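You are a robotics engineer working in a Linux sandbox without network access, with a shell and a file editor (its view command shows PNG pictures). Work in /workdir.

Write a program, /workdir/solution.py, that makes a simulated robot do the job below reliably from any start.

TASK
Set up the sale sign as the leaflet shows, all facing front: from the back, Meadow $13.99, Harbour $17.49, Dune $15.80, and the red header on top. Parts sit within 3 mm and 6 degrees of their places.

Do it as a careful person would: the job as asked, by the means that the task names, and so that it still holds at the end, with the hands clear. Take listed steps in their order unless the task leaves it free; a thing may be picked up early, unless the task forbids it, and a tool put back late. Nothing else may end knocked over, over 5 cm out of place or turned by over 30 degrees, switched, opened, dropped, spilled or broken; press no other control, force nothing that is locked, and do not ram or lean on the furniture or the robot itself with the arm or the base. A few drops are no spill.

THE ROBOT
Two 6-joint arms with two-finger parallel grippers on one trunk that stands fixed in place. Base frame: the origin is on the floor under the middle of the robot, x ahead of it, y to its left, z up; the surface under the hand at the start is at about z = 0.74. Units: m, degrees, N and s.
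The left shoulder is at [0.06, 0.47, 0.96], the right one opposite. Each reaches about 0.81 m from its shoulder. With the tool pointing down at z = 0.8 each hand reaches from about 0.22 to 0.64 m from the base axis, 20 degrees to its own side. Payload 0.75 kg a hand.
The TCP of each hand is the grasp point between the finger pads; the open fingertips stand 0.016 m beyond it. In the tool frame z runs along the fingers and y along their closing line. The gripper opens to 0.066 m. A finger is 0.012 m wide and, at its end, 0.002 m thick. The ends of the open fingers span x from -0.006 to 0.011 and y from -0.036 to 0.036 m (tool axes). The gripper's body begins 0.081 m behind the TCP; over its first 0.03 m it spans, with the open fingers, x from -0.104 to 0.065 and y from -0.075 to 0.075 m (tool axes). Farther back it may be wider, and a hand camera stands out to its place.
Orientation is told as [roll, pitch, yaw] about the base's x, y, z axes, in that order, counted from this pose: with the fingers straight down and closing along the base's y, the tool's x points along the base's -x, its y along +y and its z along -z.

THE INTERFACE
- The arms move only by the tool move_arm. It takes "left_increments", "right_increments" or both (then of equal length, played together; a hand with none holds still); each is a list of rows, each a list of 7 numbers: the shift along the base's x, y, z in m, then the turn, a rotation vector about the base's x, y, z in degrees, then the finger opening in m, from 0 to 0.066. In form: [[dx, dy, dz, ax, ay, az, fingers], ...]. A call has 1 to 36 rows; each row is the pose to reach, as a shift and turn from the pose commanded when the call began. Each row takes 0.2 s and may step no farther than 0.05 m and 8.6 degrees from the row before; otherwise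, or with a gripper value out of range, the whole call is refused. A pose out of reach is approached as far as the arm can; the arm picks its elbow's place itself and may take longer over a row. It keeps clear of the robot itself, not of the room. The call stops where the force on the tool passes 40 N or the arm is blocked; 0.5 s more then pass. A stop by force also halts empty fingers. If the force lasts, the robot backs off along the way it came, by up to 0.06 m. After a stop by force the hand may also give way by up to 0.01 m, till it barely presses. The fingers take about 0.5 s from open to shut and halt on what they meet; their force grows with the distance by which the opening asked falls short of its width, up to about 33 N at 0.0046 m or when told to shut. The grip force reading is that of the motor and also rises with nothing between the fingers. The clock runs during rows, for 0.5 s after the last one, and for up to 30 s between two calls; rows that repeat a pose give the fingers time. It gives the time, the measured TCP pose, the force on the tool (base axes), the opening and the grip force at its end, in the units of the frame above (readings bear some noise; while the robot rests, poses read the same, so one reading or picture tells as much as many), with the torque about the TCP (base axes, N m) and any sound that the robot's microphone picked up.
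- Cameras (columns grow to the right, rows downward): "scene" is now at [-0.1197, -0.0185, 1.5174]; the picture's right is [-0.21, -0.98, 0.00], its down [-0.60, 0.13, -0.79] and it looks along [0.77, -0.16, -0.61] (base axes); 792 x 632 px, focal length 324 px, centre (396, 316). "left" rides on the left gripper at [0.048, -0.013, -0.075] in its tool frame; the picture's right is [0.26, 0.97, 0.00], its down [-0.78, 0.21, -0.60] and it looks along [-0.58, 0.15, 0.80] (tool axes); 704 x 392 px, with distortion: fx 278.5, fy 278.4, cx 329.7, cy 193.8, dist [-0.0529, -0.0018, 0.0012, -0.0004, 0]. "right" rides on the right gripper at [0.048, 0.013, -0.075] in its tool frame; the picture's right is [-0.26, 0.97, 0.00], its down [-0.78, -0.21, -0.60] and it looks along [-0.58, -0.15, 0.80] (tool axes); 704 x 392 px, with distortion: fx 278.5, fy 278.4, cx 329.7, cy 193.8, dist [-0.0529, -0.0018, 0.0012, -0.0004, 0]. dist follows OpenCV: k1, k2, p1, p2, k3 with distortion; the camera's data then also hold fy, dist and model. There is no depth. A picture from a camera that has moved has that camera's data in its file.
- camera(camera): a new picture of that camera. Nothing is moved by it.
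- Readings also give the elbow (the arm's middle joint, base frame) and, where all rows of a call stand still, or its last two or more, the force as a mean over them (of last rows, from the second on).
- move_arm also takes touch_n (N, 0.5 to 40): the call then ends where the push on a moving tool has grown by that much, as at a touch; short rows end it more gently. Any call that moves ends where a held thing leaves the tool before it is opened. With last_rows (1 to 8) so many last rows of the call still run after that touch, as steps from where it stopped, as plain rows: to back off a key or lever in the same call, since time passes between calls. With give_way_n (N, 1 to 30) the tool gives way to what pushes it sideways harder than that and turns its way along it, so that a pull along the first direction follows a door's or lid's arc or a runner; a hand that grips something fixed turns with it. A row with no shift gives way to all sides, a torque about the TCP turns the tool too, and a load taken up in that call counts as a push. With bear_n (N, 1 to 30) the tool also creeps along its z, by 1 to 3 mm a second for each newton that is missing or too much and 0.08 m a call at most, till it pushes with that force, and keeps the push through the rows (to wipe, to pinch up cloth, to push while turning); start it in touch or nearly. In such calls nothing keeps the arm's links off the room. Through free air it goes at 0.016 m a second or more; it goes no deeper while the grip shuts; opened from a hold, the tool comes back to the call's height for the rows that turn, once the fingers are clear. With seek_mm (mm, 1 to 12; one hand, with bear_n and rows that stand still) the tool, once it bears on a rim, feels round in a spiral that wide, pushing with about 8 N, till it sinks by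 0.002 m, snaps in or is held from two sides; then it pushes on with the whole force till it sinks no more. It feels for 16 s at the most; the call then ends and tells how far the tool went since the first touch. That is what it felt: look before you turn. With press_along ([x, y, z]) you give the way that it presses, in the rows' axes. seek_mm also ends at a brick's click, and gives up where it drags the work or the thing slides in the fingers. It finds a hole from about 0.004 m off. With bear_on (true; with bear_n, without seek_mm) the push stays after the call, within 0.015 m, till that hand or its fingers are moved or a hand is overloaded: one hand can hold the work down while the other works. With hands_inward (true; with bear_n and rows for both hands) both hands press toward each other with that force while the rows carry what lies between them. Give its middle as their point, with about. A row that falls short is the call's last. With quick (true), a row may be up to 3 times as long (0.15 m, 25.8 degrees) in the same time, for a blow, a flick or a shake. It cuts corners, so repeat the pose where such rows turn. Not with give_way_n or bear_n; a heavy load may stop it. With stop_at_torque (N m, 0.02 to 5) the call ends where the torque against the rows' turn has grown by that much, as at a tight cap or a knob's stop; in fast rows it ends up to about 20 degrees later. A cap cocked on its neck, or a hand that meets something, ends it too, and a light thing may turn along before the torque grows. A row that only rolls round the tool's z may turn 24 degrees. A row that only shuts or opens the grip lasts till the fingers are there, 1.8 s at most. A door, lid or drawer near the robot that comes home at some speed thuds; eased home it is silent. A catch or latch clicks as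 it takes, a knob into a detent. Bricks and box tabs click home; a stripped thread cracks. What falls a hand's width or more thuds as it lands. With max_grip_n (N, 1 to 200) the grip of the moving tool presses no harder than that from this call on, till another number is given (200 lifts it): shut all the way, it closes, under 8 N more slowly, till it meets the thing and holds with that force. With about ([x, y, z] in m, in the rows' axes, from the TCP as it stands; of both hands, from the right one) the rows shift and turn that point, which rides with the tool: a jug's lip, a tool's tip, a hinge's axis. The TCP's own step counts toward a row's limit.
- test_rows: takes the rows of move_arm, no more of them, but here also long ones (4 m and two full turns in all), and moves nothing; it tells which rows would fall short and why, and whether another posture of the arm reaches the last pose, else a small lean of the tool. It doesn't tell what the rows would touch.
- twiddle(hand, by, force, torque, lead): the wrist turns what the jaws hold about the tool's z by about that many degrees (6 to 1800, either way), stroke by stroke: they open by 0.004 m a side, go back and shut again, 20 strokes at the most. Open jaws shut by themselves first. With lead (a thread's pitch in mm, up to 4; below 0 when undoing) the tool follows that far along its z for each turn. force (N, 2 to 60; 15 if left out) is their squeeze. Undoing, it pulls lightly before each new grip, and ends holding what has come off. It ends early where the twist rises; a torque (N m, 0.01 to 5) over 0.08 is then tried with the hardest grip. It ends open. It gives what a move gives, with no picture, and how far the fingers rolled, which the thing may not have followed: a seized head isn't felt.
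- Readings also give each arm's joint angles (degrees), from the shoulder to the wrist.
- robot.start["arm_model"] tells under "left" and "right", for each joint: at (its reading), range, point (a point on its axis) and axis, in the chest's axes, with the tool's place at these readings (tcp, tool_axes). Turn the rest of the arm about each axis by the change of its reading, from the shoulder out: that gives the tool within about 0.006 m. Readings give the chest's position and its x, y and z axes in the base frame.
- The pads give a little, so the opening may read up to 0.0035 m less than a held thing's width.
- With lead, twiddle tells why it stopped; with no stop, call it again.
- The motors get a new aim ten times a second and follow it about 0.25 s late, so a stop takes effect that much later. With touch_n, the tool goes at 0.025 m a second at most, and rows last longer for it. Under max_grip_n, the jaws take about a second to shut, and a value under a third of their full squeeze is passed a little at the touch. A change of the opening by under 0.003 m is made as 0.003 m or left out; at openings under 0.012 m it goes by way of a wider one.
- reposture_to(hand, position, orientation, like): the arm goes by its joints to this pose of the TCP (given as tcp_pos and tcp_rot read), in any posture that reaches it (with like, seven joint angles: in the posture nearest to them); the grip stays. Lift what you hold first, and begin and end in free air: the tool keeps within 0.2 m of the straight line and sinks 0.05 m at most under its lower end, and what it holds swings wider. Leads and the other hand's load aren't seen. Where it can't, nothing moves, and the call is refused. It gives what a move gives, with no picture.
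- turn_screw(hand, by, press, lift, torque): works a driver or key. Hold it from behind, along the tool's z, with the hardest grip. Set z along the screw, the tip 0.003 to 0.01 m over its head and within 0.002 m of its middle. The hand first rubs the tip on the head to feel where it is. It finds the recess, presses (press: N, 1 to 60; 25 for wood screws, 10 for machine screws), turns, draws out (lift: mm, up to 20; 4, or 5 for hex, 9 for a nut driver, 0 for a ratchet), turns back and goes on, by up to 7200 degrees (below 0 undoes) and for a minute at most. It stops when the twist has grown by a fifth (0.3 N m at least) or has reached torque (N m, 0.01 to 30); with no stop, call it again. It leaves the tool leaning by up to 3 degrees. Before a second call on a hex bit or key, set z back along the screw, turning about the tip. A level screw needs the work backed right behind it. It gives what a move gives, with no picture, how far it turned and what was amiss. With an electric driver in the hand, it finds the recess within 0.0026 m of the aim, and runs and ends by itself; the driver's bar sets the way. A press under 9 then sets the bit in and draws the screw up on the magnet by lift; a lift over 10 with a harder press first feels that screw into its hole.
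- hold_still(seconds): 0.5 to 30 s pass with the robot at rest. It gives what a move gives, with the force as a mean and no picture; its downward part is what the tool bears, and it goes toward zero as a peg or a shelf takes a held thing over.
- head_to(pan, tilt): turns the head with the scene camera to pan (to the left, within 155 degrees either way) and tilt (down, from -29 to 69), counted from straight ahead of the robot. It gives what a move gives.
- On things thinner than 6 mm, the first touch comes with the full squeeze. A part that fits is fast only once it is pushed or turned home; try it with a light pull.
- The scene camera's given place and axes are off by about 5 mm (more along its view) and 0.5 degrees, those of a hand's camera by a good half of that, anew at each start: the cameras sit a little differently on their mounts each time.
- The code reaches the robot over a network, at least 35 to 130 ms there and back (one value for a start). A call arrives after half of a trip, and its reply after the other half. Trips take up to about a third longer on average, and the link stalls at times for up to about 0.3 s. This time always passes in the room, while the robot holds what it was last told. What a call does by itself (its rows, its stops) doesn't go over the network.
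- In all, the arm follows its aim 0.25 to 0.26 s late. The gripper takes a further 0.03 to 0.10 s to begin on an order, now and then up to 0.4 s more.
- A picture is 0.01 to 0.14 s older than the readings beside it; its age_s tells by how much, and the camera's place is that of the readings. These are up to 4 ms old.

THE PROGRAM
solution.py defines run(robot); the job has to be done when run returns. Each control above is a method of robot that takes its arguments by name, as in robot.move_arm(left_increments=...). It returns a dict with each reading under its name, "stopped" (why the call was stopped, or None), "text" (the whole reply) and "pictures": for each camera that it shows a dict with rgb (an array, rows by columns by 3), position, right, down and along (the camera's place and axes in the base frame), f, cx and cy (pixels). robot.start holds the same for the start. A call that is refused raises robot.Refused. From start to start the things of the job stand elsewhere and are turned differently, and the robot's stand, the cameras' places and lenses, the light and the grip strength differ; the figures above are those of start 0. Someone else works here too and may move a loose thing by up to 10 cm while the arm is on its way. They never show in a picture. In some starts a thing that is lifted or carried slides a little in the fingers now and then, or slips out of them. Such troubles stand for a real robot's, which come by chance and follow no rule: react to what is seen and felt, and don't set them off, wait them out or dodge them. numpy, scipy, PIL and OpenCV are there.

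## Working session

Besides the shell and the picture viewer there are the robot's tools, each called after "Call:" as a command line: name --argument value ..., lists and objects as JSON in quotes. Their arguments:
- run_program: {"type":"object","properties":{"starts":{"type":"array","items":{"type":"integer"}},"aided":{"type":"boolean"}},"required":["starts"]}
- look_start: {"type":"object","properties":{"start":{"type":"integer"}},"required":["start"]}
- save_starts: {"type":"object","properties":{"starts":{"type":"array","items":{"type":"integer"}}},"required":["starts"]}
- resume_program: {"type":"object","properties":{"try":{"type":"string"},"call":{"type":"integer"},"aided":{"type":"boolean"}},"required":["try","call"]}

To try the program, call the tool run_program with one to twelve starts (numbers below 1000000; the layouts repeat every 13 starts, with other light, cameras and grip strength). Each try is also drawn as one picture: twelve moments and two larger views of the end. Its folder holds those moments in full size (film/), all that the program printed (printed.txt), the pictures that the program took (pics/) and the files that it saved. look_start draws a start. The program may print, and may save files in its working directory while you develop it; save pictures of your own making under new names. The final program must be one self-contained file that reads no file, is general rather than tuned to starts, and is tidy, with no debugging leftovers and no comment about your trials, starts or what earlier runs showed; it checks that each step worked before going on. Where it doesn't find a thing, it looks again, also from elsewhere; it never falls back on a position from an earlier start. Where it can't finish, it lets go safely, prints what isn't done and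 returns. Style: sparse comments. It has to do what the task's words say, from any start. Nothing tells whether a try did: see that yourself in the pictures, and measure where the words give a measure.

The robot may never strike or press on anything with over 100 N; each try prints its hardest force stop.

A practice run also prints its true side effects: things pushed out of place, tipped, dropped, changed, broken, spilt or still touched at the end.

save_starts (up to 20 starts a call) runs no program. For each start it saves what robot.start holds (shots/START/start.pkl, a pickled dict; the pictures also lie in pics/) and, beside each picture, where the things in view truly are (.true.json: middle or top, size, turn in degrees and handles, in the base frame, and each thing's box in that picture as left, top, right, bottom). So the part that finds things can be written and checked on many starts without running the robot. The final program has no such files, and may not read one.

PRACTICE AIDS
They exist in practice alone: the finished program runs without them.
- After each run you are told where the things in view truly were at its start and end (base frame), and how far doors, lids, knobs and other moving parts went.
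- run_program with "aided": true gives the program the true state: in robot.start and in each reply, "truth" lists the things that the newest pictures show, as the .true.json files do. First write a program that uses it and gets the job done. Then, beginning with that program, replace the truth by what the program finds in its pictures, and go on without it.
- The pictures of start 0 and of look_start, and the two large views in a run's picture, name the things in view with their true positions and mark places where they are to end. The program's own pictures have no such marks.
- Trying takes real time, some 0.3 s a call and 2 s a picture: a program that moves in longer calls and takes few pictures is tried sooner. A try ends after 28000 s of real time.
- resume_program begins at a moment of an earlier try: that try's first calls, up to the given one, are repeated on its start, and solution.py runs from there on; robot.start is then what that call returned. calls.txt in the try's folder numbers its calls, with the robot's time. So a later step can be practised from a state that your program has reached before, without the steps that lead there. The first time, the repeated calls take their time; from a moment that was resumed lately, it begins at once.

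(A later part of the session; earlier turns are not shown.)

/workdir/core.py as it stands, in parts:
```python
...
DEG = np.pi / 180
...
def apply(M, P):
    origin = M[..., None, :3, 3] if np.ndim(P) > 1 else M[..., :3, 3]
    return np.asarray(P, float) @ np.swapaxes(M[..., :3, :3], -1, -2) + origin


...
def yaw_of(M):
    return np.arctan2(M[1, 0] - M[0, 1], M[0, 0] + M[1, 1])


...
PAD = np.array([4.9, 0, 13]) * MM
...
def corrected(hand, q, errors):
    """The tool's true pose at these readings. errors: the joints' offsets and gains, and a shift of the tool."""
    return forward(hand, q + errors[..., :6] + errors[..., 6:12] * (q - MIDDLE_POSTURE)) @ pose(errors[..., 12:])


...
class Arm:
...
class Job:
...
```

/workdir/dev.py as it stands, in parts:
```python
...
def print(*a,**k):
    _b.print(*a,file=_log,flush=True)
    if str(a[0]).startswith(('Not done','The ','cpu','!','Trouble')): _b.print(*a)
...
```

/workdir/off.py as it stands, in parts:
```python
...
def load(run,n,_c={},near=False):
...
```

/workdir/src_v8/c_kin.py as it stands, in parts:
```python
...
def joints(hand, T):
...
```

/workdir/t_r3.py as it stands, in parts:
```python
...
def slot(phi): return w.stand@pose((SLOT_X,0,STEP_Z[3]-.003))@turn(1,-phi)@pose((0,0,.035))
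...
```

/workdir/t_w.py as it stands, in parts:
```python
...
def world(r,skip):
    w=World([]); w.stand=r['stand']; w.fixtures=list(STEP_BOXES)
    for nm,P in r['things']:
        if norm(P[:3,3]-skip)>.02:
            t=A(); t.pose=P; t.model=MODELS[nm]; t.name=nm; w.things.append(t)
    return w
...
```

Call:
run_program --starts '[76,77,78,79,80,81,82,83,84,85,86,87]'

```text
start 76: the program ran to its end; ended at 1004 s after 564 calls; force stops 0; side effects: none; picture: runs/032_start76/film.png
truly, at the start (base frame, m): dune style block middle [0.371, -0.199, 0.754], turned -124.0 degrees; harbour style block middle [0.472, -0.324, 0.754], turned -57.0 degrees; meadow style block middle [0.633, -0.293, 0.754], turned -62.0 degrees; number one cube middle [0.41, 0.09, 0.754], turned -89.0 degrees; number five cube middle [0.657, 0.095, 0.754], turned -87.0 degrees; number eight cube middle [0.597, 0.069, 0.754], turned -101.0 degrees; number zero cube middle [0.545, -0.315, 0.754], turned -67.0 degrees; number one cube middle [0.402, -0.393, 0.754], turned -126.0 degrees; number seven cube middle [0.541, 0.129, 0.754], turned -86.0 degrees; number four cube middle [0.633, 0.154, 0.754], turned -98.0 degrees; number nine cube middle [0.481, 0.056, 0.754], turned -116.0 degrees; number one cube middle [0.535, 0.314, 0.754], turned -110.0 degrees; number three cube middle [0.595, 0.283, 0.754], turned -84.0 degrees; number nine cube middle [0.424, 0.22, 0.754], turned -71.0 degrees; number nine cube middle [0.478, 0.246, 0.754], turned -83.0 degrees; sale header middle [0.77, -0.363, 0.781], turned -71.0 degrees
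truly, at the end (base frame, m): dune style block middle [0.505, -0.026, 0.767], turned -90.0 degrees; harbour style block middle [0.571, -0.026, 0.779], turned -89.0 degrees; meadow style block middle [0.636, -0.026, 0.791], turned -90.0 degrees; number one cube middle [0.57, -0.097, 0.779], turned -90.0 degrees; number five cube middle [0.505, -0.129, 0.767], turned -90.0 degrees; number eight cube middle [0.504, -0.172, 0.767], turned -90.0 degrees; number zero cube middle [0.504, -0.204, 0.767], turned -90.0 degrees; number one cube middle [0.637, -0.097, 0.791], turned -90.0 degrees; number seven cube middle [0.57, -0.13, 0.779], turned -90.0 degrees; number four cube middle [0.57, -0.172, 0.779], turned -90.0 degrees; number nine cube middle [0.57, -0.204, 0.779], turned -90.0 degrees; number one cube middle [0.504, -0.098, 0.767], turned -90.0 degrees; number three cube middle [0.636, -0.13, 0.791], turned -90.0 degrees; number nine cube middle [0.637, -0.171, 0.791], turned -90.0 degrees; number nine cube middle [0.637, -0.204, 0.791], turned -90.0 degrees; sale header middle [0.683, -0.109, 0.819], turned -90.0 degrees
Trouble: the 9 is not where it was, or can't be reached.
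The sign is set up.

start 77: the program ran to its end; ended at 943 s after 559 calls; force stops 0; side effects: none; picture: runs/032_start77/film.png
truly, at the start (base frame, m): dune style block middle [0.394, -0.198, 0.754], turned -84.0 degrees; harbour style block middle [0.589, -0.406, 0.754], turned -101.0 degrees; meadow style block middle [0.642, -0.3, 0.754], turned -80.0 degrees; number one cube middle [0.558, 0.149, 0.754], turned -93.0 degrees; number five cube middle [0.598, 0.214, 0.754], turned -83.0 degrees; number eight cube middle [0.676, 0.103, 0.754], turned -70.0 degrees; number zero cube middle [0.411, -0.292, 0.754], turned -80.0 degrees; number one cube middle [0.478, -0.395, 0.754], turned -87.0 degrees; number seven cube middle [0.57, 0.054, 0.754], turned -83.0 degrees; number four cube middle [0.618, 0.065, 0.754], turned -78.0 degrees; number nine cube middle [0.494, 0.078, 0.754], turned -107.0 degrees; number one cube middle [0.488, 0.285, 0.754], turned -57.0 degrees; number three cube middle [0.599, 0.279, 0.754], turned -109.0 degrees; number nine cube middle [0.438, 0.074, 0.754], turned -90.0 degrees; number nine cube middle [0.473, 0.21, 0.754], turned -80.0 degrees; sale header middle [0.706, -0.353, 0.781], turned -85.0 degrees
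truly, at the end (base frame, m): dune style block middle [0.504, -0.026, 0.767], turned -90.0 degrees; harbour style block middle [0.57, -0.026, 0.779], turned -90.0 degrees; meadow style block middle [0.637, -0.024, 0.791], turned -89.0 degrees; number one cube middle [0.504, -0.098, 0.767], turned -89.0 degrees; number five cube middle [0.505, -0.13, 0.767], turned -90.0 degrees; number eight cube middle [0.505, -0.172, 0.767], turned -90.0 degrees; number zero cube middle [0.505, -0.204, 0.767], turned -90.0 degrees; number one cube middle [0.57, -0.098, 0.779], turned -90.0 degrees; number seven cube middle [0.572, -0.129, 0.779], turned -90.0 degrees; number four cube middle [0.571, -0.172, 0.779], turned -90.0 degrees; number nine cube middle [0.637, -0.203, 0.791], turned -90.0 degrees; number one cube middle [0.637, -0.096, 0.791], turned -90.0 degrees; number three cube middle [0.637, -0.129, 0.791], turned -90.0 degrees; number nine cube middle [0.637, -0.171, 0.791], turned -89.0 degrees; number nine cube middle [0.571, -0.204, 0.779], turned -89.0 degrees; sale header middle [0.683, -0.109, 0.819], turned -90.0 degrees
The sign is set up.

start 78: the program ran to its end; ended at 976 s after 546 calls; force stops 0; side effects: none; picture: runs/032_start78/film.png
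truly, at the start (base frame, m): dune style block middle [0.421, -0.331, 0.754], turned -61.0 degrees; harbour style block middle [0.571, -0.4, 0.754], turned -98.0 degrees; meadow style block middle [0.609, -0.319, 0.754], turned -92.0 degrees; number one cube middle [0.552, 0.139, 0.754], turned -109.0 degrees; number five cube middle [0.699, 0.145, 0.754], turned -67.0 degrees; number eight cube middle [0.639, 0.069, 0.754], turned -117.0 degrees; number zero cube middle [0.504, -0.292, 0.754], turned -84.0 degrees; number one cube middle [0.497, -0.465, 0.754], turned -65.0 degrees; number seven cube middle [0.545, 0.079, 0.754], turned -82.0 degrees; number four cube middle [0.638, 0.156, 0.754], turned -106.0 degrees; number nine cube middle [0.387, 0.057, 0.754], turned -120.0 degrees; number one cube middle [0.415, 0.232, 0.754], turned -61.0 degrees; number three cube middle [0.615, 0.296, 0.754], turned -89.0 degrees; number nine cube middle [0.48, 0.073, 0.754], turned -124.0 degrees; number nine cube middle [0.545, 0.296, 0.754], turned -120.0 degrees; sale header middle [0.677, -0.387, 0.781], turned -95.0 degrees
truly, at the end (base frame, m): dune style block middle [0.505, -0.026, 0.767], turned -90.0 degrees; harbour style block middle [0.569, -0.026, 0.779], turned -90.0 degrees; meadow style block middle [0.636, -0.026, 0.791], turned -91.0 degrees; number one cube middle [0.504, -0.099, 0.767], turned -90.0 degrees; number five cube middle [0.505, -0.13, 0.767], turned -90.0 degrees; number eight cube middle [0.504, -0.172, 0.767], turned -90.0 degrees; number zero cube middle [0.504, -0.204, 0.767], turned -91.0 degrees; number one cube middle [0.637, -0.098, 0.791], turned -91.0 degrees; number seven cube middle [0.57, -0.13, 0.779], turned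 -90.0 degrees; number four cube middle [0.57, -0.172, 0.779], turned -91.0 degrees; number nine cube middle [0.637, -0.172, 0.791], turned -90.0 degrees; number one cube middle [0.57, -0.098, 0.779], turned -91.0 degrees; number three cube middle [0.636, -0.131, 0.791], turned -90.0 degrees; number nine cube middle [0.636, -0.204, 0.791], turned -90.0 degrees; number nine cube middle [0.57, -0.204, 0.779], turned -90.0 degrees; sale header middle [0.682, -0.111, 0.819], turned -90.0 degrees
The sign is set up.

start 79: the program ran to its end; ended at 935 s after 550 calls; force stops 0; side effects: none; picture: runs/032_start79/film.png
truly, at the start (base frame, m): dune style block middle [0.434, -0.341, 0.754], turned -97.0 degrees; harbour style block middle [0.578, -0.417, 0.754], turned -101.0 degrees; meadow style block middle [0.597, -0.342, 0.754], turned -91.0 degrees; number one cube middle [0.659, 0.16, 0.754], turned -103.0 degrees; number five cube middle [0.675, 0.097, 0.754], turned -70.0 degrees; number eight cube middle [0.609, 0.051, 0.754], turned -92.0 degrees; number zero cube middle [0.545, -0.273, 0.754], turned -66.0 degrees; number one cube middle [0.353, -0.383, 0.754], turned -104.0 degrees; number seven cube middle [0.415, -0.033, 0.754], turned -97.0 degrees; number four cube middle [0.562, 0.144, 0.754], turned -96.0 degrees; number nine cube middle [0.426, 0.025, 0.754], turned -125.0 degrees; number one cube middle [0.444, 0.268, 0.754], turned -126.0 degrees; number three cube middle [0.601, 0.254, 0.754], turned -126.0 degrees; number nine cube middle [0.425, 0.177, 0.754], turned -62.0 degrees; number nine cube middle [0.663, 0.308, 0.754], turned -97.0 degrees; sale header middle [0.696, -0.377, 0.781], turned -58.0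 degrees
truly, at the end (base frame, m): dune style block middle [0.505, -0.025, 0.767], turned -90.0 degrees; harbour style block middle [0.57, -0.026, 0.779], turned -90.0 degrees; meadow style block middle [0.636, -0.026, 0.791], turned -90.0 degrees; number one cube middle [0.504, -0.098, 0.767], turned -90.0 degrees; number five cube middle [0.504, -0.13, 0.767], turned -90.0 degrees; number eight cube middle [0.504, -0.172, 0.767], turned -90.0 degrees; number zero cube middle [0.504, -0.204, 0.767], turned -90.0 degrees; number one cube middle [0.57, -0.098, 0.779], turned -90.0 degrees; number seven cube middle [0.571, -0.13, 0.779], turned -90.0 degrees; number four cube middle [0.57, -0.172, 0.779], turned -89.0 degrees; number nine cube middle [0.637, -0.203, 0.791], turned -90.0 degrees; number one cube middle [0.637, -0.097, 0.791], turned -91.0 degrees; number three cube middle [0.637, -0.13, 0.791], turned -90.0 degrees; number nine cube middle [0.636, -0.172, 0.791], turned -89.0 degrees; number nine cube middle [0.57, -0.204, 0.779], turned -90.0 degrees; sale header middle [0.683, -0.11, 0.819], turned -90.0 degrees
Trouble: the 9 is not where it was, or can't be reached.
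The sign is set up.

start 80: the program ran to its end; ended at 747 s after 445 calls; force stops 0; side effects: none; picture: runs/032_start80/film.png
truly, at the start (base frame, m): dune style block middle [0.377, -0.024, 0.754], turned -65.0 degrees; harbour style block middle [0.579, -0.249, 0.754], turned -81.0 degrees; meadow style block middle [0.594, -0.107, 0.754], turned -79.0 degrees; number one cube middle [0.526, 0.357, 0.754], turned -95.0 degrees; number five cube middle [0.659, 0.404, 0.754], turned -86.0 degrees; number eight cube middle [0.613, 0.266, 0.754], turned -75.0 degrees; number zero cube middle [0.519, -0.117, 0.754], turned -61.0 degrees; number one cube middle [0.379, -0.095, 0.754], turned -115.0 degrees; number seven cube middle [0.547, 0.311, 0.754], turned -102.0 degrees; number four cube middle [0.664, 0.306, 0.754], turned -91.0 degrees; number nine cube middle [0.452, 0.256, 0.754], turned -74.0 degrees; number one cube middle [0.559, 0.517, 0.754], turned -100.0 degrees; number three cube middle [0.719, 0.385, 0.754], turned -92.0 degrees; number nine cube middle [0.427, 0.389, 0.754], turned -85.0 degrees; number nine cube middle [0.476, 0.452, 0.754], turned -105.0 degrees; sale header middle [0.667, -0.182, 0.781], turned -97.0 degrees
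truly, at the end (base frame, m): dune style block middle [0.504, 0.174, 0.767], turned -90.0 degrees; harbour style block middle [0.57, 0.174, 0.779], turned -90.0 degrees; meadow style block middle [0.636, 0.174, 0.791], turned -90.0 degrees; number one cube middle [0.57, 0.102, 0.779], turned -90.0 degrees; number five cube middle [0.504, 0.07, 0.767], turned -90.0 degrees; number eight cube middle [0.504, 0.028, 0.767], turned -89.0 degrees; number zero cube middle [0.505, -0.005, 0.767], turned -90.0 degrees; number one cube middle [0.636, 0.102, 0.791], turned -90.0 degrees; number seven cube middle [0.571, 0.069, 0.779], turned -90.0 degrees; number four cube middle [0.57, 0.028, 0.779], turned -90.0 degrees; number nine cube middle [0.636, -0.005, 0.791], turned -90.0 degrees; number one cube middle [0.504, 0.102, 0.767], turned -90.0 degrees; number three cube middle [0.637, 0.069, 0.791], turned -90.0 degrees; number nine cube middle [0.571, -0.005, 0.779], turned -90.0 degrees; number nine cube middle [0.636, 0.028, 0.791], turned -90.0 degrees; sale header middle [0.682, 0.091, 0.819], turned -90.0 degrees
The sign is set up.

start 81: the program ran to its end; ended at 963 s after 558 calls; force stops 0; side effects: none; picture: runs/032_start81/film.png
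truly, at the start (base frame, m): dune style block middle [0.483, -0.293, 0.754], turned -125.0 degrees; harbour style block middle [0.542, -0.42, 0.754], turned -72.0 degrees; meadow style block middle [0.608, -0.289, 0.754], turned -92.0 degrees; number one cube middle [0.418, 0.044, 0.754], turned -70.0 degrees; number five cube middle [0.665, 0.224, 0.754], turned -66.0 degrees; number eight cube middle [0.69, 0.093, 0.754], turned -46.0 degrees; number zero cube middle [0.418, -0.288, 0.754], turned -86.0 degrees; number one cube middle [0.394, -0.354, 0.754], turned -71.0 degrees; number seven cube middle [0.604, 0.069, 0.754], turned -103.0 degrees; number four cube middle [0.533, 0.104, 0.754], turned -84.0 degrees; number nine cube middle [0.534, 0.05, 0.754], turned -97.0 degrees; number one cube middle [0.408, 0.255, 0.754], turned -118.0 degrees; number three cube middle [0.599, 0.312, 0.754], turned -107.0 degrees; number nine cube middle [0.417, 0.157, 0.754], turned -83.0 degrees; number nine cube middle [0.593, 0.162, 0.754], turned -100.0 degrees; sale header middle [0.675, -0.393, 0.781], turned -97.0 degrees
truly, at the end (base frame, m): dune style block middle [0.505, -0.026, 0.767], turned -90.0 degrees; harbour style block middle [0.57, -0.026, 0.779], turned -90.0 degrees; meadow style block middle [0.636, -0.026, 0.791], turned -90.0 degrees; number one cube middle [0.637, -0.097, 0.791], turned -90.0 degrees; number five cube middle [0.505, -0.129, 0.767], turned -90.0 degrees; number eight cube middle [0.504, -0.172, 0.767], turned -90.0 degrees; number zero cube middle [0.504, -0.204, 0.767], turned -90.0 degrees; number one cube middle [0.57, -0.098, 0.779], turned -89.0 degrees; number seven cube middle [0.57, -0.13, 0.779], turned -90.0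 degrees; number four cube middle [0.57, -0.172, 0.779], turned -90.0 degrees; number nine cube middle [0.57, -0.204, 0.779], turned -90.0 degrees; number one cube middle [0.504, -0.098, 0.767], turned -90.0 degrees; number three cube middle [0.636, -0.13, 0.791], turned -90.0 degrees; number nine cube middle [0.637, -0.171, 0.791], turned -90.0 degrees; number nine cube middle [0.636, -0.204, 0.791], turned -90.0 degrees; sale header middle [0.683, -0.11, 0.819], turned -90.0 degrees
The sign is set up.

start 82: the program ran to its end; ended at 1019 s after 583 calls; force stops 0; side effects: none; picture: runs/032_start82/film.png
truly, at the start (base frame, m): dune style block middle [0.349, -0.208, 0.754], turned -67.0 degrees; harbour style block middle [0.563, -0.459, 0.754], turned -86.0 degrees; meadow style block middle [0.608, -0.313, 0.754], turned -83.0 degrees; number one cube middle [0.411, 0.021, 0.754], turned -131.0 degrees; number five cube middle [0.659, 0.153, 0.754], turned -98.0 degrees; number eight cube middle [0.662, 0.096, 0.754], turned -70.0 degrees; number zero cube middle [0.533, -0.274, 0.754], turned -82.0 degrees; number one cube middle [0.385, -0.361, 0.754], turned -122.0 degrees; number seven cube middle [0.545, 0.123, 0.754], turned -100.0 degrees; number four cube middle [0.565, 0.054, 0.754], turned -108.0 degrees; number nine cube middle [0.487, 0.086, 0.754], turned -82.0 degrees; number one cube middle [0.37, 0.172, 0.754], turned -110.0 degrees; number three cube middle [0.479, 0.287, 0.754], turned -59.0 degrees; number nine cube middle [0.405, 0.12, 0.754], turned -120.0 degrees; number nine cube middle [0.638, 0.307, 0.754], turned -74.0 degrees; sale header middle [0.676, -0.39, 0.781], turned -101.0 degrees
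truly, at the end (base frame, m): dune style block middle [0.504, -0.026, 0.767], turned -90.0 degrees; harbour style block middle [0.57, -0.026, 0.779], turned -91.0 degrees; meadow style block middle [0.636, -0.026, 0.791], turned -90.0 degrees; number one cube middle [0.57, -0.098, 0.779], turned -90.0 degrees; number five cube middle [0.504, -0.13, 0.767], turned -90.0 degrees; number eight cube middle [0.504, -0.172, 0.767], turned -90.0 degrees; number zero cube middle [0.504, -0.204, 0.767], turned -90.0 degrees; number one cube middle [0.637, -0.097, 0.791], turned -90.0 degrees; number seven cube middle [0.57, -0.13, 0.779], turned -89.0 degrees; number four cube middle [0.57, -0.172, 0.779], turned -91.0 degrees; number nine cube middle [0.636, -0.172, 0.791], turned -89.0 degrees; number one cube middle [0.504, -0.098, 0.767], turned -90.0 degrees; number three cube middle [0.636, -0.13, 0.791], turned -90.0 degrees; number nine cube middle [0.637, -0.204, 0.791], turned -90.0 degrees; number nine cube middle [0.571, -0.204, 0.779], turned -90.0 degrees; sale header middle [0.683, -0.11, 0.819], turned -90.0 degrees
The sign is set up.

start 83: the program ran to its end; ended at 1166 s after 682 calls; force stops 0; side effects: none; picture: runs/032_start83/film.png
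truly, at the start (base frame, m): dune style block middle [0.391, -0.204, 0.754], turned -81.0 degrees; harbour style block middle [0.428, -0.404, 0.754], turned -93.0 degrees; meadow style block middle [0.597, -0.337, 0.754], turned -76.0 degrees; number one cube middle [0.423, 0.093, 0.754], turned -126.0 degrees; number five cube middle [0.729, 0.188, 0.754], turned -56.0 degrees; number eight cube middle [0.632, 0.053, 0.754], turned -70.0 degrees; number zero cube middle [0.444, -0.312, 0.754], turned -120.0 degrees; number one cube middle [0.521, -0.384, 0.754], turned -93.0 degrees; number seven cube middle [0.537, 0.08, 0.754], turned -57.0 degrees; number four cube middle [0.56, 0.139, 0.754], turned -134.0 degrees; number nine cube middle [0.613, 0.139, 0.754], turned -107.0 degrees; number one cube middle [0.424, 0.15, 0.754], turned -65.0 degrees; number three cube middle [0.608, 0.235, 0.754], turned -108.0 degrees; number nine cube middle [0.452, 0.211, 0.754], turned -85.0 degrees; number nine cube middle [0.54, 0.298, 0.754], turned -57.0 degrees; sale header middle [0.674, -0.381, 0.781], turned -91.0 degrees
truly, at the end (base frame, m): dune style block middle [0.502, -0.026, 0.767], turned -94.0 degrees; harbour style block middle [0.567, -0.031, 0.779], turned -94.0 degrees; meadow style block middle [0.633, -0.034, 0.791], turned -94.0 degrees; number one cube middle [0.497, -0.098, 0.767], turned -94.0 degrees; number five cube middle [0.495, -0.129, 0.767], turned -94.0 degrees; number eight cube middle [0.492, -0.171, 0.767], turned -94.0 degrees; number zero cube middle [0.49, -0.203, 0.767], turned -94.0 degrees; number one cube middle [0.563, -0.102, 0.779], turned -94.0 degrees; number seven cube middle [0.561, -0.134, 0.779], turned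 -94.0 degrees; number four cube middle [0.558, -0.175, 0.779], turned -94.0 degrees; number nine cube middle [0.556, -0.207, 0.779], turned -94.0 degrees; number one cube middle [0.629, -0.106, 0.791], turned -94.0 degrees; number three cube middle [0.627, -0.138, 0.791], turned -94.0 degrees; number nine cube middle [0.624, -0.18, 0.791], turned -94.0 degrees; number nine cube middle [0.622, -0.212, 0.791], turned -94.0 degrees; sale header middle [0.674, -0.121, 0.819], turned -94.0 degrees
Trouble: the 5 is not where it was, or can't be reached.
The sign is set up.

start 84: the program ran to its end; ended at 854 s after 507 calls; force stops 0; side effects: none; picture: runs/032_start84/film.png
truly, at the start (base frame, m): dune style block middle [0.42, -0.262, 0.754], turned -78.0 degrees; harbour style block middle [0.491, -0.322, 0.754], turned -105.0 degrees; meadow style block middle [0.589, -0.315, 0.754], turned -95.0 degrees; number one cube middle [0.432, 0.082, 0.754], turned -105.0 degrees; number five cube middle [0.699, 0.128, 0.754], turned -66.0 degrees; number eight cube middle [0.652, 0.072, 0.754], turned -95.0 degrees; number zero cube middle [0.545, -0.344, 0.754], turned -96.0 degrees; number one cube middle [0.523, -0.455, 0.754], turned -129.0 degrees; number seven cube middle [0.607, 0.084, 0.754], turned -99.0 degrees; number four cube middle [0.544, 0.118, 0.754], turned -78.0 degrees; number nine cube middle [0.439, 0.007, 0.754], turned -90.0 degrees; number one cube middle [0.399, 0.141, 0.754], turned -51.0 degrees; number three cube middle [0.682, 0.184, 0.754], turned -119.0 degrees; number nine cube middle [0.374, 0.087, 0.754], turned -85.0 degrees; number nine cube middle [0.497, 0.186, 0.754], turned -92.0 degrees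; sale header middle [0.676, -0.393, 0.781], turned -89.0 degrees
truly, at the end (base frame, m): dune style block middle [0.505, -0.026, 0.767], turned -90.0 degrees; harbour style block middle [0.57, -0.026, 0.779], turned -90.0 degrees; meadow style block middle [0.636, -0.025, 0.791], turned -90.0 degrees; number one cube middle [0.57, -0.098, 0.779], turned -90.0 degrees; number five cube middle [0.504, -0.13, 0.767], turned -90.0 degrees; number eight cube middle [0.504, -0.172, 0.767], turned -90.0 degrees; number zero cube middle [0.505, -0.204, 0.767], turned -90.0 degrees; number one cube middle [0.637, -0.097, 0.791], turned -90.0 degrees; number seven cube middle [0.57, -0.13, 0.779], turned -90.0 degrees; number four cube middle [0.57, -0.172, 0.779], turned -90.0 degrees; number nine cube middle [0.637, -0.171, 0.791], turned -89.0 degrees; number one cube middle [0.504, -0.098, 0.767], turned -90.0 degrees; number three cube middle [0.636, -0.13, 0.791], turned -90.0 degrees; number nine cube middle [0.636, -0.203, 0.791], turned -91.0 degrees; number nine cube middle [0.57, -0.204, 0.779], turned -89.0 degrees; sale header middle [0.683, -0.11, 0.819], turned -90.0 degrees
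The sign is set up.

start 85: the program ran to its end; ended at 1271 s after 721 calls; force stops 0; side effects: none; picture: runs/032_start85/film.png
truly, at the start (base frame, m): dune style block middle [0.443, -0.303, 0.754], turned -92.0 degrees; harbour style block middle [0.529, -0.423, 0.754], turned -98.0 degrees; meadow style block middle [0.602, -0.361, 0.754], turned -77.0 degrees; number one cube middle [0.413, 0.063, 0.754], turned -109.0 degrees; number five cube middle [0.673, 0.238, 0.754], turned -51.0 degrees; number eight cube middle [0.67, 0.094, 0.754], turned -76.0 degrees; number zero cube middle [0.536, -0.324, 0.754], turned -105.0 degrees; number one cube middle [0.428, -0.409, 0.754], turned -103.0 degrees; number seven cube middle [0.543, 0.059, 0.754], turned -103.0 degrees; number four cube middle [0.654, 0.172, 0.754], turned -96.0 degrees; number nine cube middle [0.562, 0.146, 0.754], turned -118.0 degrees; number one cube middle [0.565, 0.312, 0.754], turned -80.0 degrees; number three cube middle [0.617, 0.308, 0.754], turned -80.0 degrees; number nine cube middle [0.459, 0.219, 0.754], turned -83.0 degrees; number nine cube middle [0.594, 0.214, 0.754], turned -87.0 degrees; sale header middle [0.701, -0.373, 0.781], turned -83.0 degrees
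truly, at the end (base frame, m): dune style block middle [0.504, -0.026, 0.767], turned -90.0 degrees; harbour style block middle [0.57, -0.026, 0.779], turned -91.0 degrees; meadow style block middle [0.636, -0.025, 0.791], turned -89.0 degrees; number one cube middle [0.571, -0.098, 0.779], turned -90.0 degrees; number five cube middle [0.504, -0.13, 0.767], turned -90.0 degrees; number eight cube middle [0.504, -0.172, 0.767], turned -90.0 degrees; number zero cube middle [0.505, -0.204, 0.767], turned -89.0 degrees; number one cube middle [0.637, -0.097, 0.791], turned -90.0 degrees; number seven cube middle [0.57, -0.13, 0.779], turned -90.0 degrees; number four cube middle [0.571, -0.172, 0.779], turned -90.0 degrees; number nine cube middle [0.637, -0.204, 0.791], turned -89.0 degrees; number one cube middle [0.504, -0.098, 0.767], turned -90.0 degrees; number three cube middle [0.636, -0.13, 0.791], turned -90.0 degrees; number nine cube middle [0.637, -0.171, 0.791], turned -91.0 degrees; number nine cube middle [0.571, -0.204, 0.779], turned -90.0 degrees; sale header middle [0.683, -0.109, 0.819], turned -90.0 degrees
Trouble: the meadow is not gripped well, or is stuck.
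Trouble: the meadow is not where it was, or can't be reached.
Trouble: stopped in row 6 (right hand): the held thing left the tool; the commanded pose is now the measured one.
Trouble: the dune has left the fingers.
The sign is set up.

start 86: the program ran to its end; ended at 1036 s after 603 calls; force stops 0; side effects: none; picture: runs/032_start86/film.png
truly, at the start (base frame, m): dune style block middle [0.419, -0.303, 0.754], turned -115.0 degrees; harbour style block middle [0.594, -0.456, 0.754], turned -93.0 degrees; meadow style block middle [0.601, -0.29, 0.754], turned -81.0 degrees; number one cube middle [0.436, 0.013, 0.754], turned -109.0 degrees; number five cube middle [0.684, 0.133, 0.754], turned -120.0 degrees; number eight cube middle [0.633, 0.089, 0.754], turned -64.0 degrees; number zero cube middle [0.511, -0.28, 0.754], turned -66.0 degrees; number one cube middle [0.597, -0.364, 0.754], turned -124.0 degrees; number seven cube middle [0.536, 0.084, 0.754], turned -113.0 degrees; number four cube middle [0.594, 0.151, 0.754], turned -122.0 degrees; number nine cube middle [0.443, 0.067, 0.754], turned -82.0 degrees; number one cube middle [0.347, 0.244, 0.754], turned -117.0 degrees; number three cube middle [0.477, 0.269, 0.754], turned -55.0 degrees; number nine cube middle [0.391, 0.176, 0.754], turned -82.0 degrees; number nine cube middle [0.613, 0.314, 0.754], turned -109.0 degrees; sale header middle [0.663, -0.351, 0.781], turned -87.0 degrees
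truly, at the end (base frame, m): dune style block middle [0.502, -0.027, 0.767], turned -94.0 degrees; harbour style block middle [0.568, -0.031, 0.779], turned -94.0 degrees; meadow style block middle [0.634, -0.035, 0.791], turned -94.0 degrees; number one cube middle [0.564, -0.103, 0.779], turned -94.0 degrees; number five cube middle [0.496, -0.129, 0.767], turned -94.0 degrees; number eight cube middle [0.492, -0.172, 0.767], turned -94.0 degrees; number zero cube middle [0.49, -0.204, 0.767], turned -94.0 degrees; number one cube middle [0.63, -0.107, 0.791], turned -94.0 degrees; number seven cube middle [0.561, -0.135, 0.779], turned -94.0 degrees; number four cube middle [0.559, -0.177, 0.779], turned -94.0 degrees; number nine cube middle [0.624, -0.181, 0.791], turned -94.0 degrees; number one cube middle [0.497, -0.098, 0.767], turned -94.0 degrees; number three cube middle [0.627, -0.139, 0.791], turned -94.0 degrees; number nine cube middle [0.622, -0.213, 0.791], turned -94.0 degrees; number nine cube middle [0.556, -0.208, 0.779], turned -94.0 degrees; sale header middle [0.675, -0.122, 0.819], turned -94.0 degrees
The sign is set up.

start 87: the program ran to its end; ended at 915 s after 542 calls; force stops 0; side effects: none; picture: runs/032_start87/film.png
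truly, at the start (base frame, m): dune style block middle [0.357, -0.251, 0.754], turned -86.0 degrees; harbour style block middle [0.421, -0.391, 0.754], turned -99.0 degrees; meadow style block middle [0.603, -0.345, 0.754], turned -100.0 degrees; number one cube middle [0.427, 0.106, 0.754], turned -76.0 degrees; number five cube middle [0.727, 0.206, 0.754], turned -79.0 degrees; number eight cube middle [0.622, 0.09, 0.754], turned -95.0 degrees; number zero cube middle [0.478, -0.337, 0.754], turned -73.0 degrees; number one cube middle [0.61, -0.437, 0.754], turned -63.0 degrees; number seven cube middle [0.561, 0.051, 0.754], turned -94.0 degrees; number four cube middle [0.574, 0.113, 0.754], turned -95.0 degrees; number nine cube middle [0.37, -0.021, 0.754], turned -85.0 degrees; number one cube middle [0.35, 0.214, 0.754], turned -71.0 degrees; number three cube middle [0.632, 0.291, 0.754], turned -78.0 degrees; number nine cube middle [0.482, 0.237, 0.754], turned -117.0 degrees; number nine cube middle [0.574, 0.285, 0.754], turned -63.0 degrees; sale header middle [0.672, -0.37, 0.781], turned -94.0 degrees
truly, at the end (base frame, m): dune style block middle [0.504, -0.027, 0.767], turned -90.0 degrees; harbour style block middle [0.57, -0.026, 0.779], turned -91.0 degrees; meadow style block middle [0.636, -0.026, 0.791], turned -89.0 degrees; number one cube middle [0.57, -0.098, 0.779], turned -90.0 degrees; number five cube middle [0.504, -0.13, 0.767], turned -90.0 degrees; number eight cube middle [0.504, -0.173, 0.767], turned -90.0 degrees; number zero cube middle [0.504, -0.204, 0.767], turned -90.0 degrees; number one cube middle [0.637, -0.097, 0.791], turned -90.0 degrees; number seven cube middle [0.571, -0.13, 0.779], turned -90.0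 degrees; number four cube middle [0.57, -0.173, 0.779], turned -90.0 degrees; number nine cube middle [0.637, -0.171, 0.791], turned -90.0 degrees; number one cube middle [0.505, -0.098, 0.767], turned -90.0 degrees; number three cube middle [0.636, -0.13, 0.791], turned -90.0 degrees; number nine cube middle [0.571, -0.204, 0.779], turned -90.0 degrees; number nine cube middle [0.636, -0.204, 0.791], turned -90.0 degrees; sale header middle [0.683, -0.11, 0.819], turned -90.0 degrees
Trouble: the 7 is not where it was, or can't be reached.
The sign is set up.
```

```bash
cd /workdir && ls runs/032_start83 runs/032_start83/film && cat runs/032_start83/printed.txt | head -20 && tail -75 runs/032_start86/calls.txt | cut -c1-100 | awk '{printf "%s; ", $0} END {print ""}'
```

```text
runs/032_start83:
calls.txt
film
film.png
pics
printed.txt
solution.py

runs/032_start83/film:
00_0s.png
01_29s.png
02_74s.png
03_142s.png
04_204s.png
05_284s.png
06_396s.png
07_548s.png
08_711s.png
09_879s.png
10_1030s.png
11_1166s.png
Trouble: the 5 is not where it was, or can't be reached.
The sign is set up.
529 895.1 s move_arm; 530 899.3 s move_arm; 531 899.4 s camera; 532 900.2 s move_arm; 533 901.6 s move_arm; 534 903.8 s move_arm; 535 903.9 s camera; 536 908.6 s move_arm; 537 908.6 s camera; 538 914.1 s move_arm; 539 914.2 s camera; 540 916.1 s move_arm; 541 917.3 s move_arm; 542 918.8 s move_arm; 543 919.8 s move_arm; 544 921.5 s move_arm; 545 921.6 s camera; 546 926.9 s move_arm; 547 926.9 s camera; 548 928.2 s move_arm; 549 928.3 s camera; 550 929.4 s move_arm; 551 933.3 s move_arm; 552 933.3 s camera; 553 934.9 s move_arm; 554 936.6 s move_arm; 555 938.8 s move_arm; 556 940.6 s move_arm; 557 942.8 s move_arm; 558 947.2 s move_arm; 559 947.2 s camera; 560 952.6 s move_arm; 561 952.6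 s camera; 562 958.2 s move_arm; 563 958.4 s camera; 564 960.2 s move_arm; 565 961.6 s move_arm; 566 962.8 s move_arm; 567 963.9 s move_arm; 568 966.5 s move_arm; 569 967.5 s move_arm; 570 968.5 s move_arm; 571 970.0 s move_arm; 572 971.7 s move_arm; 573 972.9 s move_arm; 574 974.0 s move_arm; 575 975.0 s move_arm; 576 977.3 s move_arm; 577 981.9 s move_arm; 578 981.9 s camera; 579 986.2 s move_arm; 580 986.3 s camera; 581 991.1 s move_arm; 582 991.1 s camera; 583 993.2 s move_arm; 584 994.3 s move_arm; 585 995.9 s move_arm; 586 997.1 s move_arm; 587 1000.1 s move_arm; 588 1001.8 s move_arm; 589 1002.8 s move_arm; 590 1004.6 s move_arm; 591 1006.8 s move_arm; 592 1011.4 s move_arm; 593 1011.4 s camera; 594 1016.8 s move_arm; 595 1016.9 s camera; 596 1022.0 s move_arm; 597 1022.1 s camera; 598 1025.6 s move_arm; 599 1025.7 s camera; 600 1028.8 s move_arm; 601 1028.9 s camera; 602 1035.5 s move_arm; 603 1036.3 s reposture_to; 
```

View /workdir/runs/032_start86/film.png

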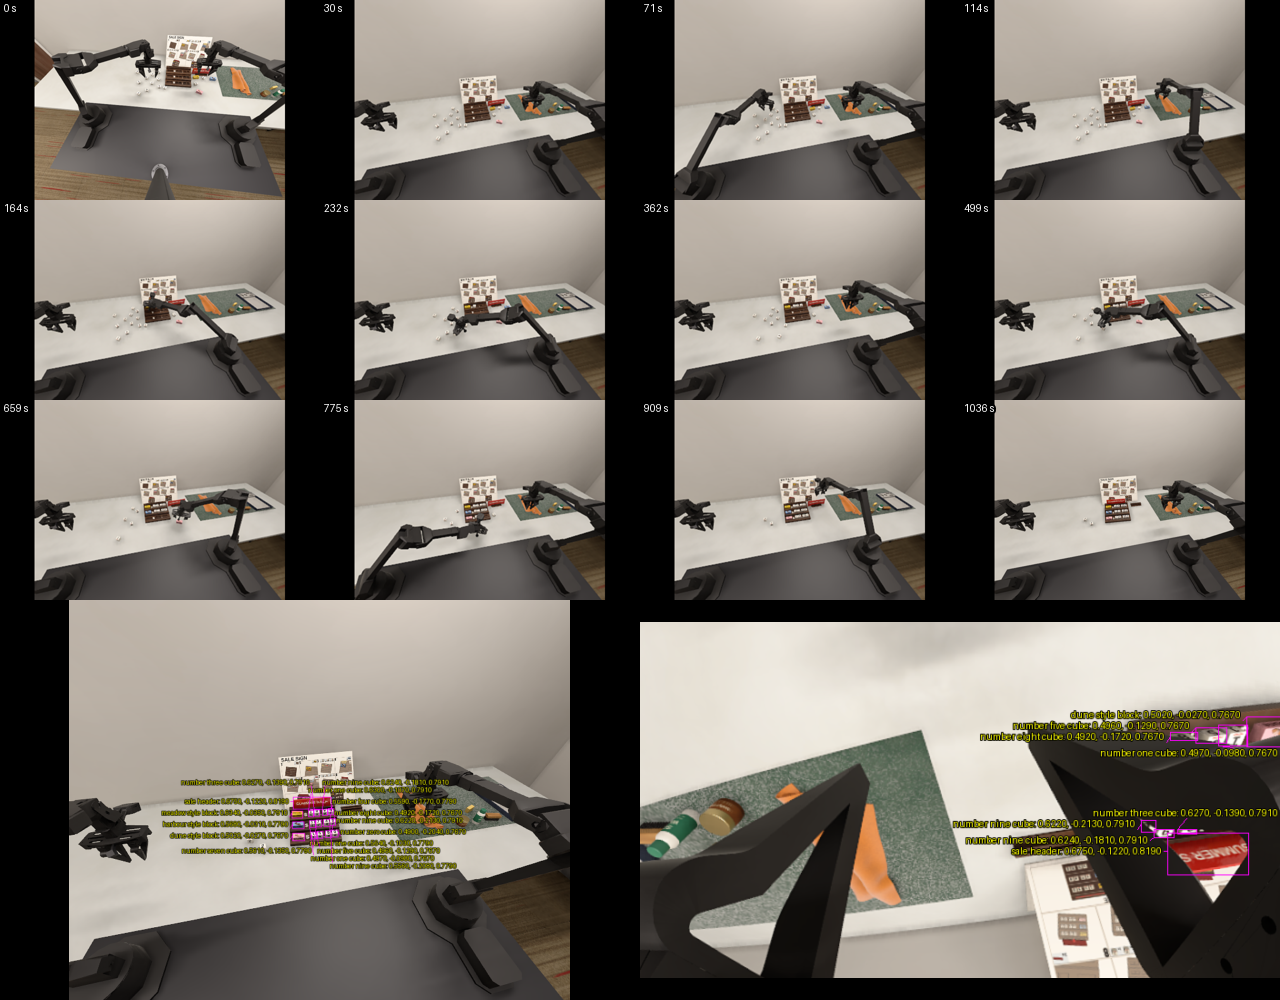

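```bash
cd /workdir && cat mont.py | head -12; python3 - <<'E'
import glob,json,cv2,numpy as np
for run,want in (('032_start86',(549,552,559,561,563,578,580,582,593)),):
    fs=sorted((f[:-4] for f in glob.glob(f'runs/{run}/pics/*.png')),key=lambda f:int(f.split('/')[-1].split('_')[0]))
    cams=[int(l.split()[0]) for l in open(f'runs/{run}/calls.txt') if 'camera' in l]; by=dict(zip(cams[::-1],fs[::-1]))
    ims=[]
    for c in want:
        d=json.load(open(by[c]+'.json')); print(c,by[c],np.round(d['position'],3),np.round(d['along'],2))
        im=cv2.imread(by[c]+'.png')[::-1,::-1].copy(); im=(255*(im/255)**.7).astype('u1'); cv2.putText(im,str(c),(10,30),0,1,(0,255,0),2); ims.append(im)
    cv2.imwrite('v/a.jpg',cv2.resize(np.vstack([np.hstack(ims[i:i+3]) for i in (0,3,6)]),None,fx=.85,fy=.85))
E
tail -130 runs/032_start83/calls.txt | awk '{printf "%s%s ", $1, substr($4,1,1)} END {print ""}'
```

```text
import sys,cv2,numpy as np
def mont(ims,out,cols=2,scale=1,labels=None):
    h=max(i.shape[0] for i in ims); w=max(i.shape[1] for i in ims); T=[]
    for k,i in enumerate(ims):
        t=np.zeros((h,w,3),np.uint8); t[:i.shape[0],:i.shape[1]]=i if i.ndim==3 else i[...,None]
        t=cv2.resize(t,None,fx=scale,fy=scale,interpolation=cv2.INTER_CUBIC if scale>1 else cv2.INTER_AREA)
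        if labels: cv2.putText(t,str(labels[k]),(3,14),0,.45,(0,255,0),1)
        T.append(t)
    while len(T)%cols: T.append(T[0]*0)
    cv2.imwrite(out,np.vstack([np.hstack(T[i:i+cols]) for i in range(0,len(T),cols)]))
if __name__=='__main__':
    fs=sys.argv[4:]
549 runs/032_start86/pics/602_right [ 0.652 -0.281  0.892] [ 0.24  0.91 -0.33]
552 runs/032_start86/pics/605_right [ 0.647 -0.28   0.887] [ 0.23  0.9  -0.37]
559 runs/032_start86/pics/612_right [ 0.512 -0.144  0.952] [ 0.97  0.11 -0.21]
561 runs/032_start86/pics/614_right [ 0.453 -0.227  0.962] [ 0.64  0.2  -0.74]
563 runs/032_start86/pics/617_right [ 0.639 -0.3    0.937] [ 0.3   0.89 -0.35]
578 runs/032_start86/pics/632_right [ 0.455 -0.229  0.961] [ 0.64  0.2  -0.74]
580 runs/032_start86/pics/634_right [ 0.468 -0.226  0.959] [ 0.64  0.2  -0.74]
582 runs/032_start86/pics/636_right [ 0.628 -0.31   0.937] [ 0.3   0.88 -0.37]
593 runs/032_start86/pics/648_right [ 0.485 -0.159  0.974] [ 0.97  0.11 -0.21]
553m 554m 555m 556m 557m 558m 559c 560m 561c 562m 563c 564m 565m 566m 567c 568m 569m 570m 571m 572m 573m 574c 575m 576c 577m 578c 579m 580m 581m 582m 583m 584m 585m 586m 587m 588m 589m 590m 591c 592m 593c 594m 595c 596m 597m 598m 599m 600m 601m 602m 603m 604m 605m 606m 607c 608m 609c 610m 611c 612m 613m 614m 615m 616m 617m 618m 619m 620m 621c 622m 623c 624m 625c 626m 627m 628m 629m 630m 631m 632m 633m 634m 635m 636m 637m 638m 639m 640c 641m 642c 643m 644c 645m 646m 647m 648m 649m 650m 651m 652m 653m 654m 655m 656m 657c 658m 659c 660m 661c 662m 663m 664m 665m 666m 667m 668m 669m 670c 671m 672c 673m 674c 675m 676c 677m 678c 679m 680c 681m 682r 
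```

View /workdir/v/a.jpg

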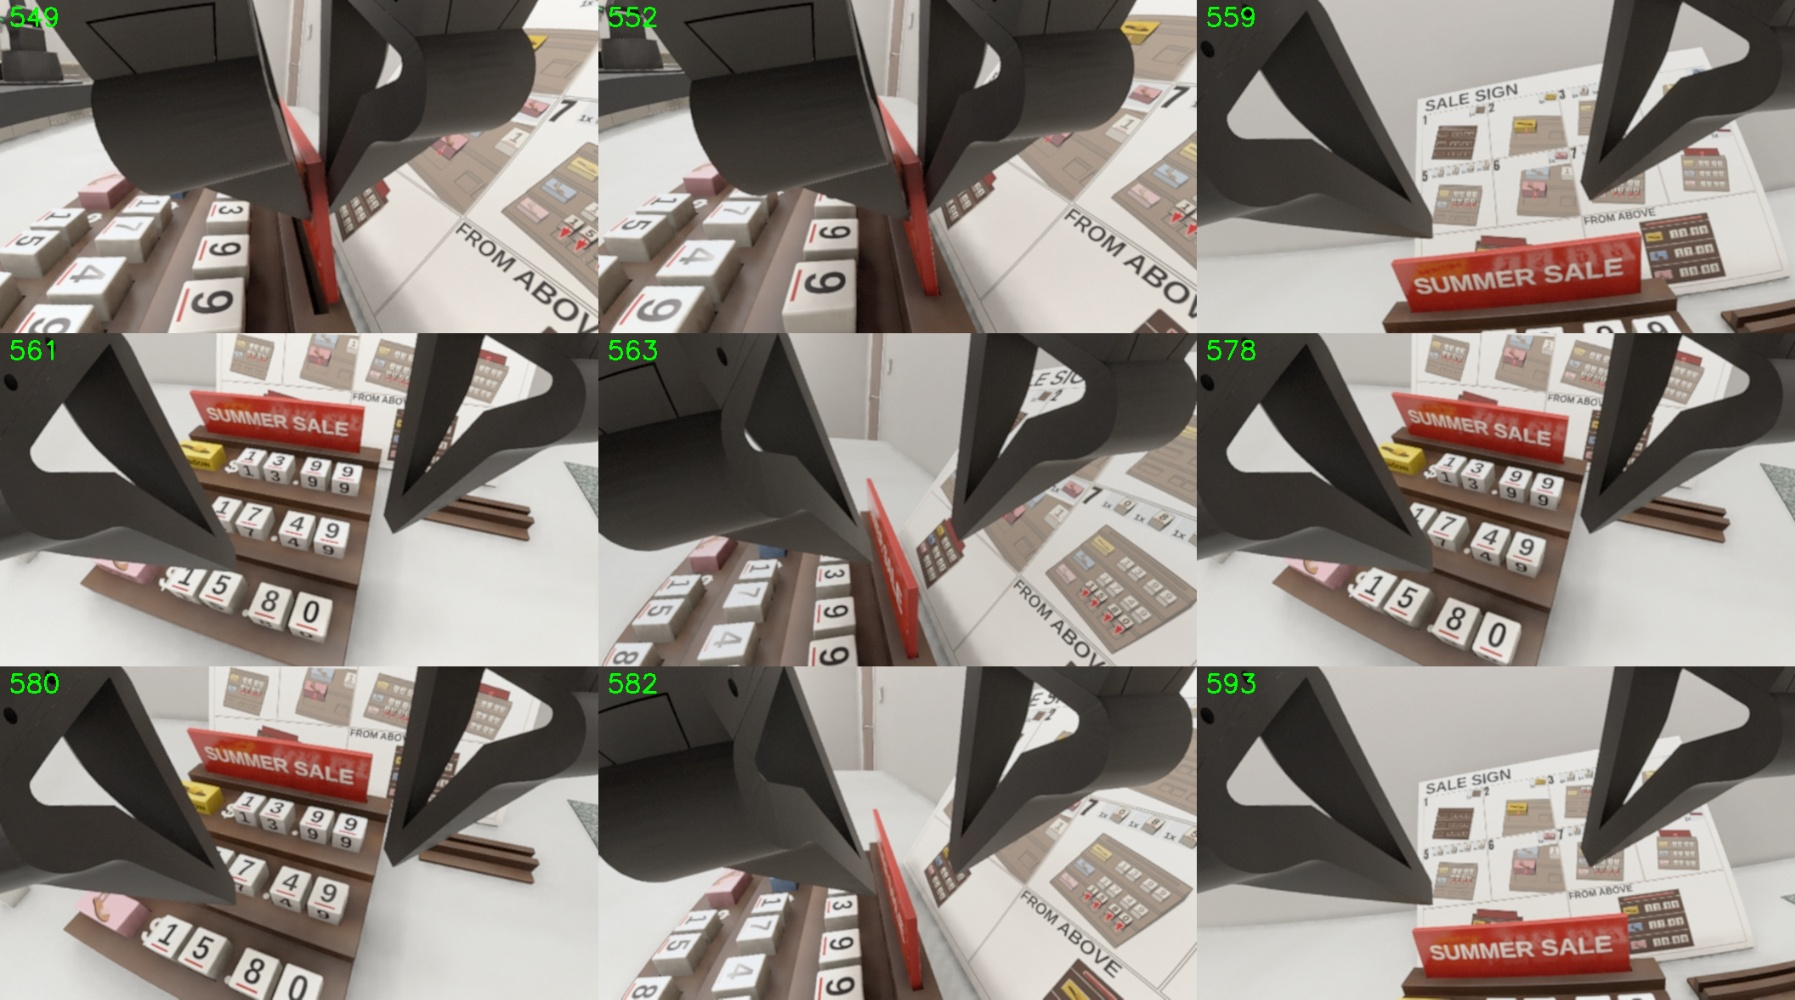

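```bash
cd /workdir && cat src/c_kin.py | sed -n 40,67p; cat > st_str.py <<'E'

_st=Job.straighten
def _s(self,thing):
    DEV['verbose']=True
    try: _st(self,thing)
    finally: DEV['verbose']=False; print('    stand',self.world.stand[:3,3]*1e3,yaw_of(self.world.stand)/DEG)
Job.straighten=_s
_snd=Arm.send
def _sn(self,aims,**k):
    _snd(self,aims,**k)
    if DEV['verbose']:
        j=DEV['job']; S=inv(j.world.stand@j.slot.pose); print('      pad',apply(S@self.pose,PAD)*1e3,'aims',[tuple((apply(S@corrected(self.hand,joints(self.hand,a),self.errors),PAD)*1e3).round().astype(int).tolist()) for a in aims[-3:]],'lag',(self.q-joints(self.hand,self.aim))/DEG,'gap %.1f'%(self.gap*1e3))
Arm.send=_sn
_run2=run
def run(robot):
    _run2(robot); raise RuntimeError('end of test')
E
./build.sh dev.py full.py st_str.py
```

```text
    bend = np.arccos(np.clip(((w * w).sum(-1) - upper ** 2 - FOREARM ** 2) / (2 * upper * FOREARM), -1, 1))
    waist = np.arctan2(w[..., 1], w[..., 0])
    shoulder = (np.arctan2(np.hypot(w[..., 0], w[..., 1]), w[..., 2]) - kink
                - np.arctan2(FOREARM * np.sin(bend), upper + FOREARM * np.cos(bend)))
    elbow = bend + kink - np.pi / 2
    M = np.swapaxes(rot(2, waist) @ rot(1, shoulder + elbow), -1, -2) @ T[..., :3, :3] @ rot(1, -np.pi / 2)
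    return np.stack([waist, shoulder, elbow, np.arctan2(M[..., 1, 0], -M[..., 2, 0]),
                     np.arccos(np.clip(M[..., 0, 0], -1, 1)), np.arctan2(M[..., 0, 1], M[..., 0, 2])], -1)


def dead_band(q):
    """Where each joint rests against its aim after it has turned forwards, and backwards."""
    upper = UPPER[0] * np.cos(q[1]) + UPPER[2] * np.sin(q[1])
    fore = FOREARM * np.cos(q[1] + q[2])
    hand = HAND * (np.cos(q[1] + q[2]) * np.cos(q[4]) - np.sin(q[1] + q[2]) * np.sin(q[4]) * np.cos(q[3]))
    forwards = [-0.15, -0.15 + 2.27 * upper - 0.4 * hand, -0.64 + 1.7 * fore + 1.76 * hand,
                -0.15, -0.14 + 0.4 * hand, -0.12]
    backwards = [0.15, 0.42 + 5 * upper + 3.93 * fore + 0.9 * hand, -0.12 + 2.82 * fore + 1.77 * hand,
                 0.15, 0.27 + 1.15 * hand, 0.12]
    return np.array(forwards) * DEG, np.array(backwards) * DEG


def between(A, B, step, angle=6 * DEG):
    """Poses along the straight line from A to B, without A."""
    shift, spin = B[:3, 3] - A[:3, 3], Rotation.from_matrix(B[:3, :3] @ A[:3, :3].T).as_rotvec()
    n = max(1, int(np.ceil(max(norm(shift) / step, norm(spin) / angle))))
    t = np.arange(1, n + 1)[:, None] / n
    return pose(A[:3, 3] + t * shift, Rotation.from_rotvec(t * spin).as_matrix() @ A[:3, :3])
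```

Call:
resume_program --try "032_start86" --call 561

```text
start 86: the program crashed; ended at 1054 s after 56 calls; force stops 0; side effects: none; picture: runs/033_start86/film.png
truly, at the start (base frame, m): dune style block middle [0.419, -0.303, 0.754], turned -115.0 degrees; harbour style block middle [0.594, -0.456, 0.754], turned -93.0 degrees; meadow style block middle [0.601, -0.29, 0.754], turned -81.0 degrees; number one cube middle [0.436, 0.013, 0.754], turned -109.0 degrees; number five cube middle [0.684, 0.133, 0.754], turned -120.0 degrees; number eight cube middle [0.633, 0.089, 0.754], turned -64.0 degrees; number zero cube middle [0.511, -0.28, 0.754], turned -66.0 degrees; number one cube middle [0.597, -0.364, 0.754], turned -124.0 degrees; number seven cube middle [0.536, 0.084, 0.754], turned -113.0 degrees; number four cube middle [0.594, 0.151, 0.754], turned -122.0 degrees; number nine cube middle [0.443, 0.067, 0.754], turned -82.0 degrees; number one cube middle [0.347, 0.244, 0.754], turned -117.0 degrees; number three cube middle [0.477, 0.269, 0.754], turned -55.0 degrees; number nine cube middle [0.391, 0.176, 0.754], turned -82.0 degrees; number nine cube middle [0.613, 0.314, 0.754], turned -109.0 degrees; sale header middle [0.663, -0.351, 0.781], turned -87.0 degrees
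truly, at the end (base frame, m): dune style block middle [0.503, -0.026, 0.767], turned -90.0 degrees; harbour style block middle [0.57, -0.026, 0.779], turned -91.0 degrees; meadow style block middle [0.635, -0.026, 0.791], turned -90.0 degrees; number one cube middle [0.57, -0.098, 0.779], turned -90.0 degrees; number five cube middle [0.504, -0.13, 0.767], turned -90.0 degrees; number eight cube middle [0.503, -0.172, 0.767], turned -90.0 degrees; number zero cube middle [0.504, -0.204, 0.767], turned -91.0 degrees; number one cube middle [0.636, -0.098, 0.791], turned -90.0 degrees; number seven cube middle [0.569, -0.131, 0.779], turned -90.0 degrees; number four cube middle [0.57, -0.173, 0.779], turned -90.0 degrees; number nine cube middle [0.636, -0.172, 0.791], turned -90.0 degrees; number one cube middle [0.503, -0.098, 0.767], turned -90.0 degrees; number three cube middle [0.635, -0.131, 0.791], turned -90.0 degrees; number nine cube middle [0.635, -0.205, 0.791], turned -90.0 degrees; number nine cube middle [0.569, -0.204, 0.779], turned -90.0 degrees; sale header middle [0.682, -0.11, 0.819], turned -90.0 degrees
The sign is set up.
cpu 20
Traceback (most recent call last):
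  File "solution.py", line 2229, in run
    _run2(robot); raise RuntimeError('end of test')
                  ^^^^^^^^^^^^^^^^^^^^^^^^^^^^^^^^^
RuntimeError: end of test
```

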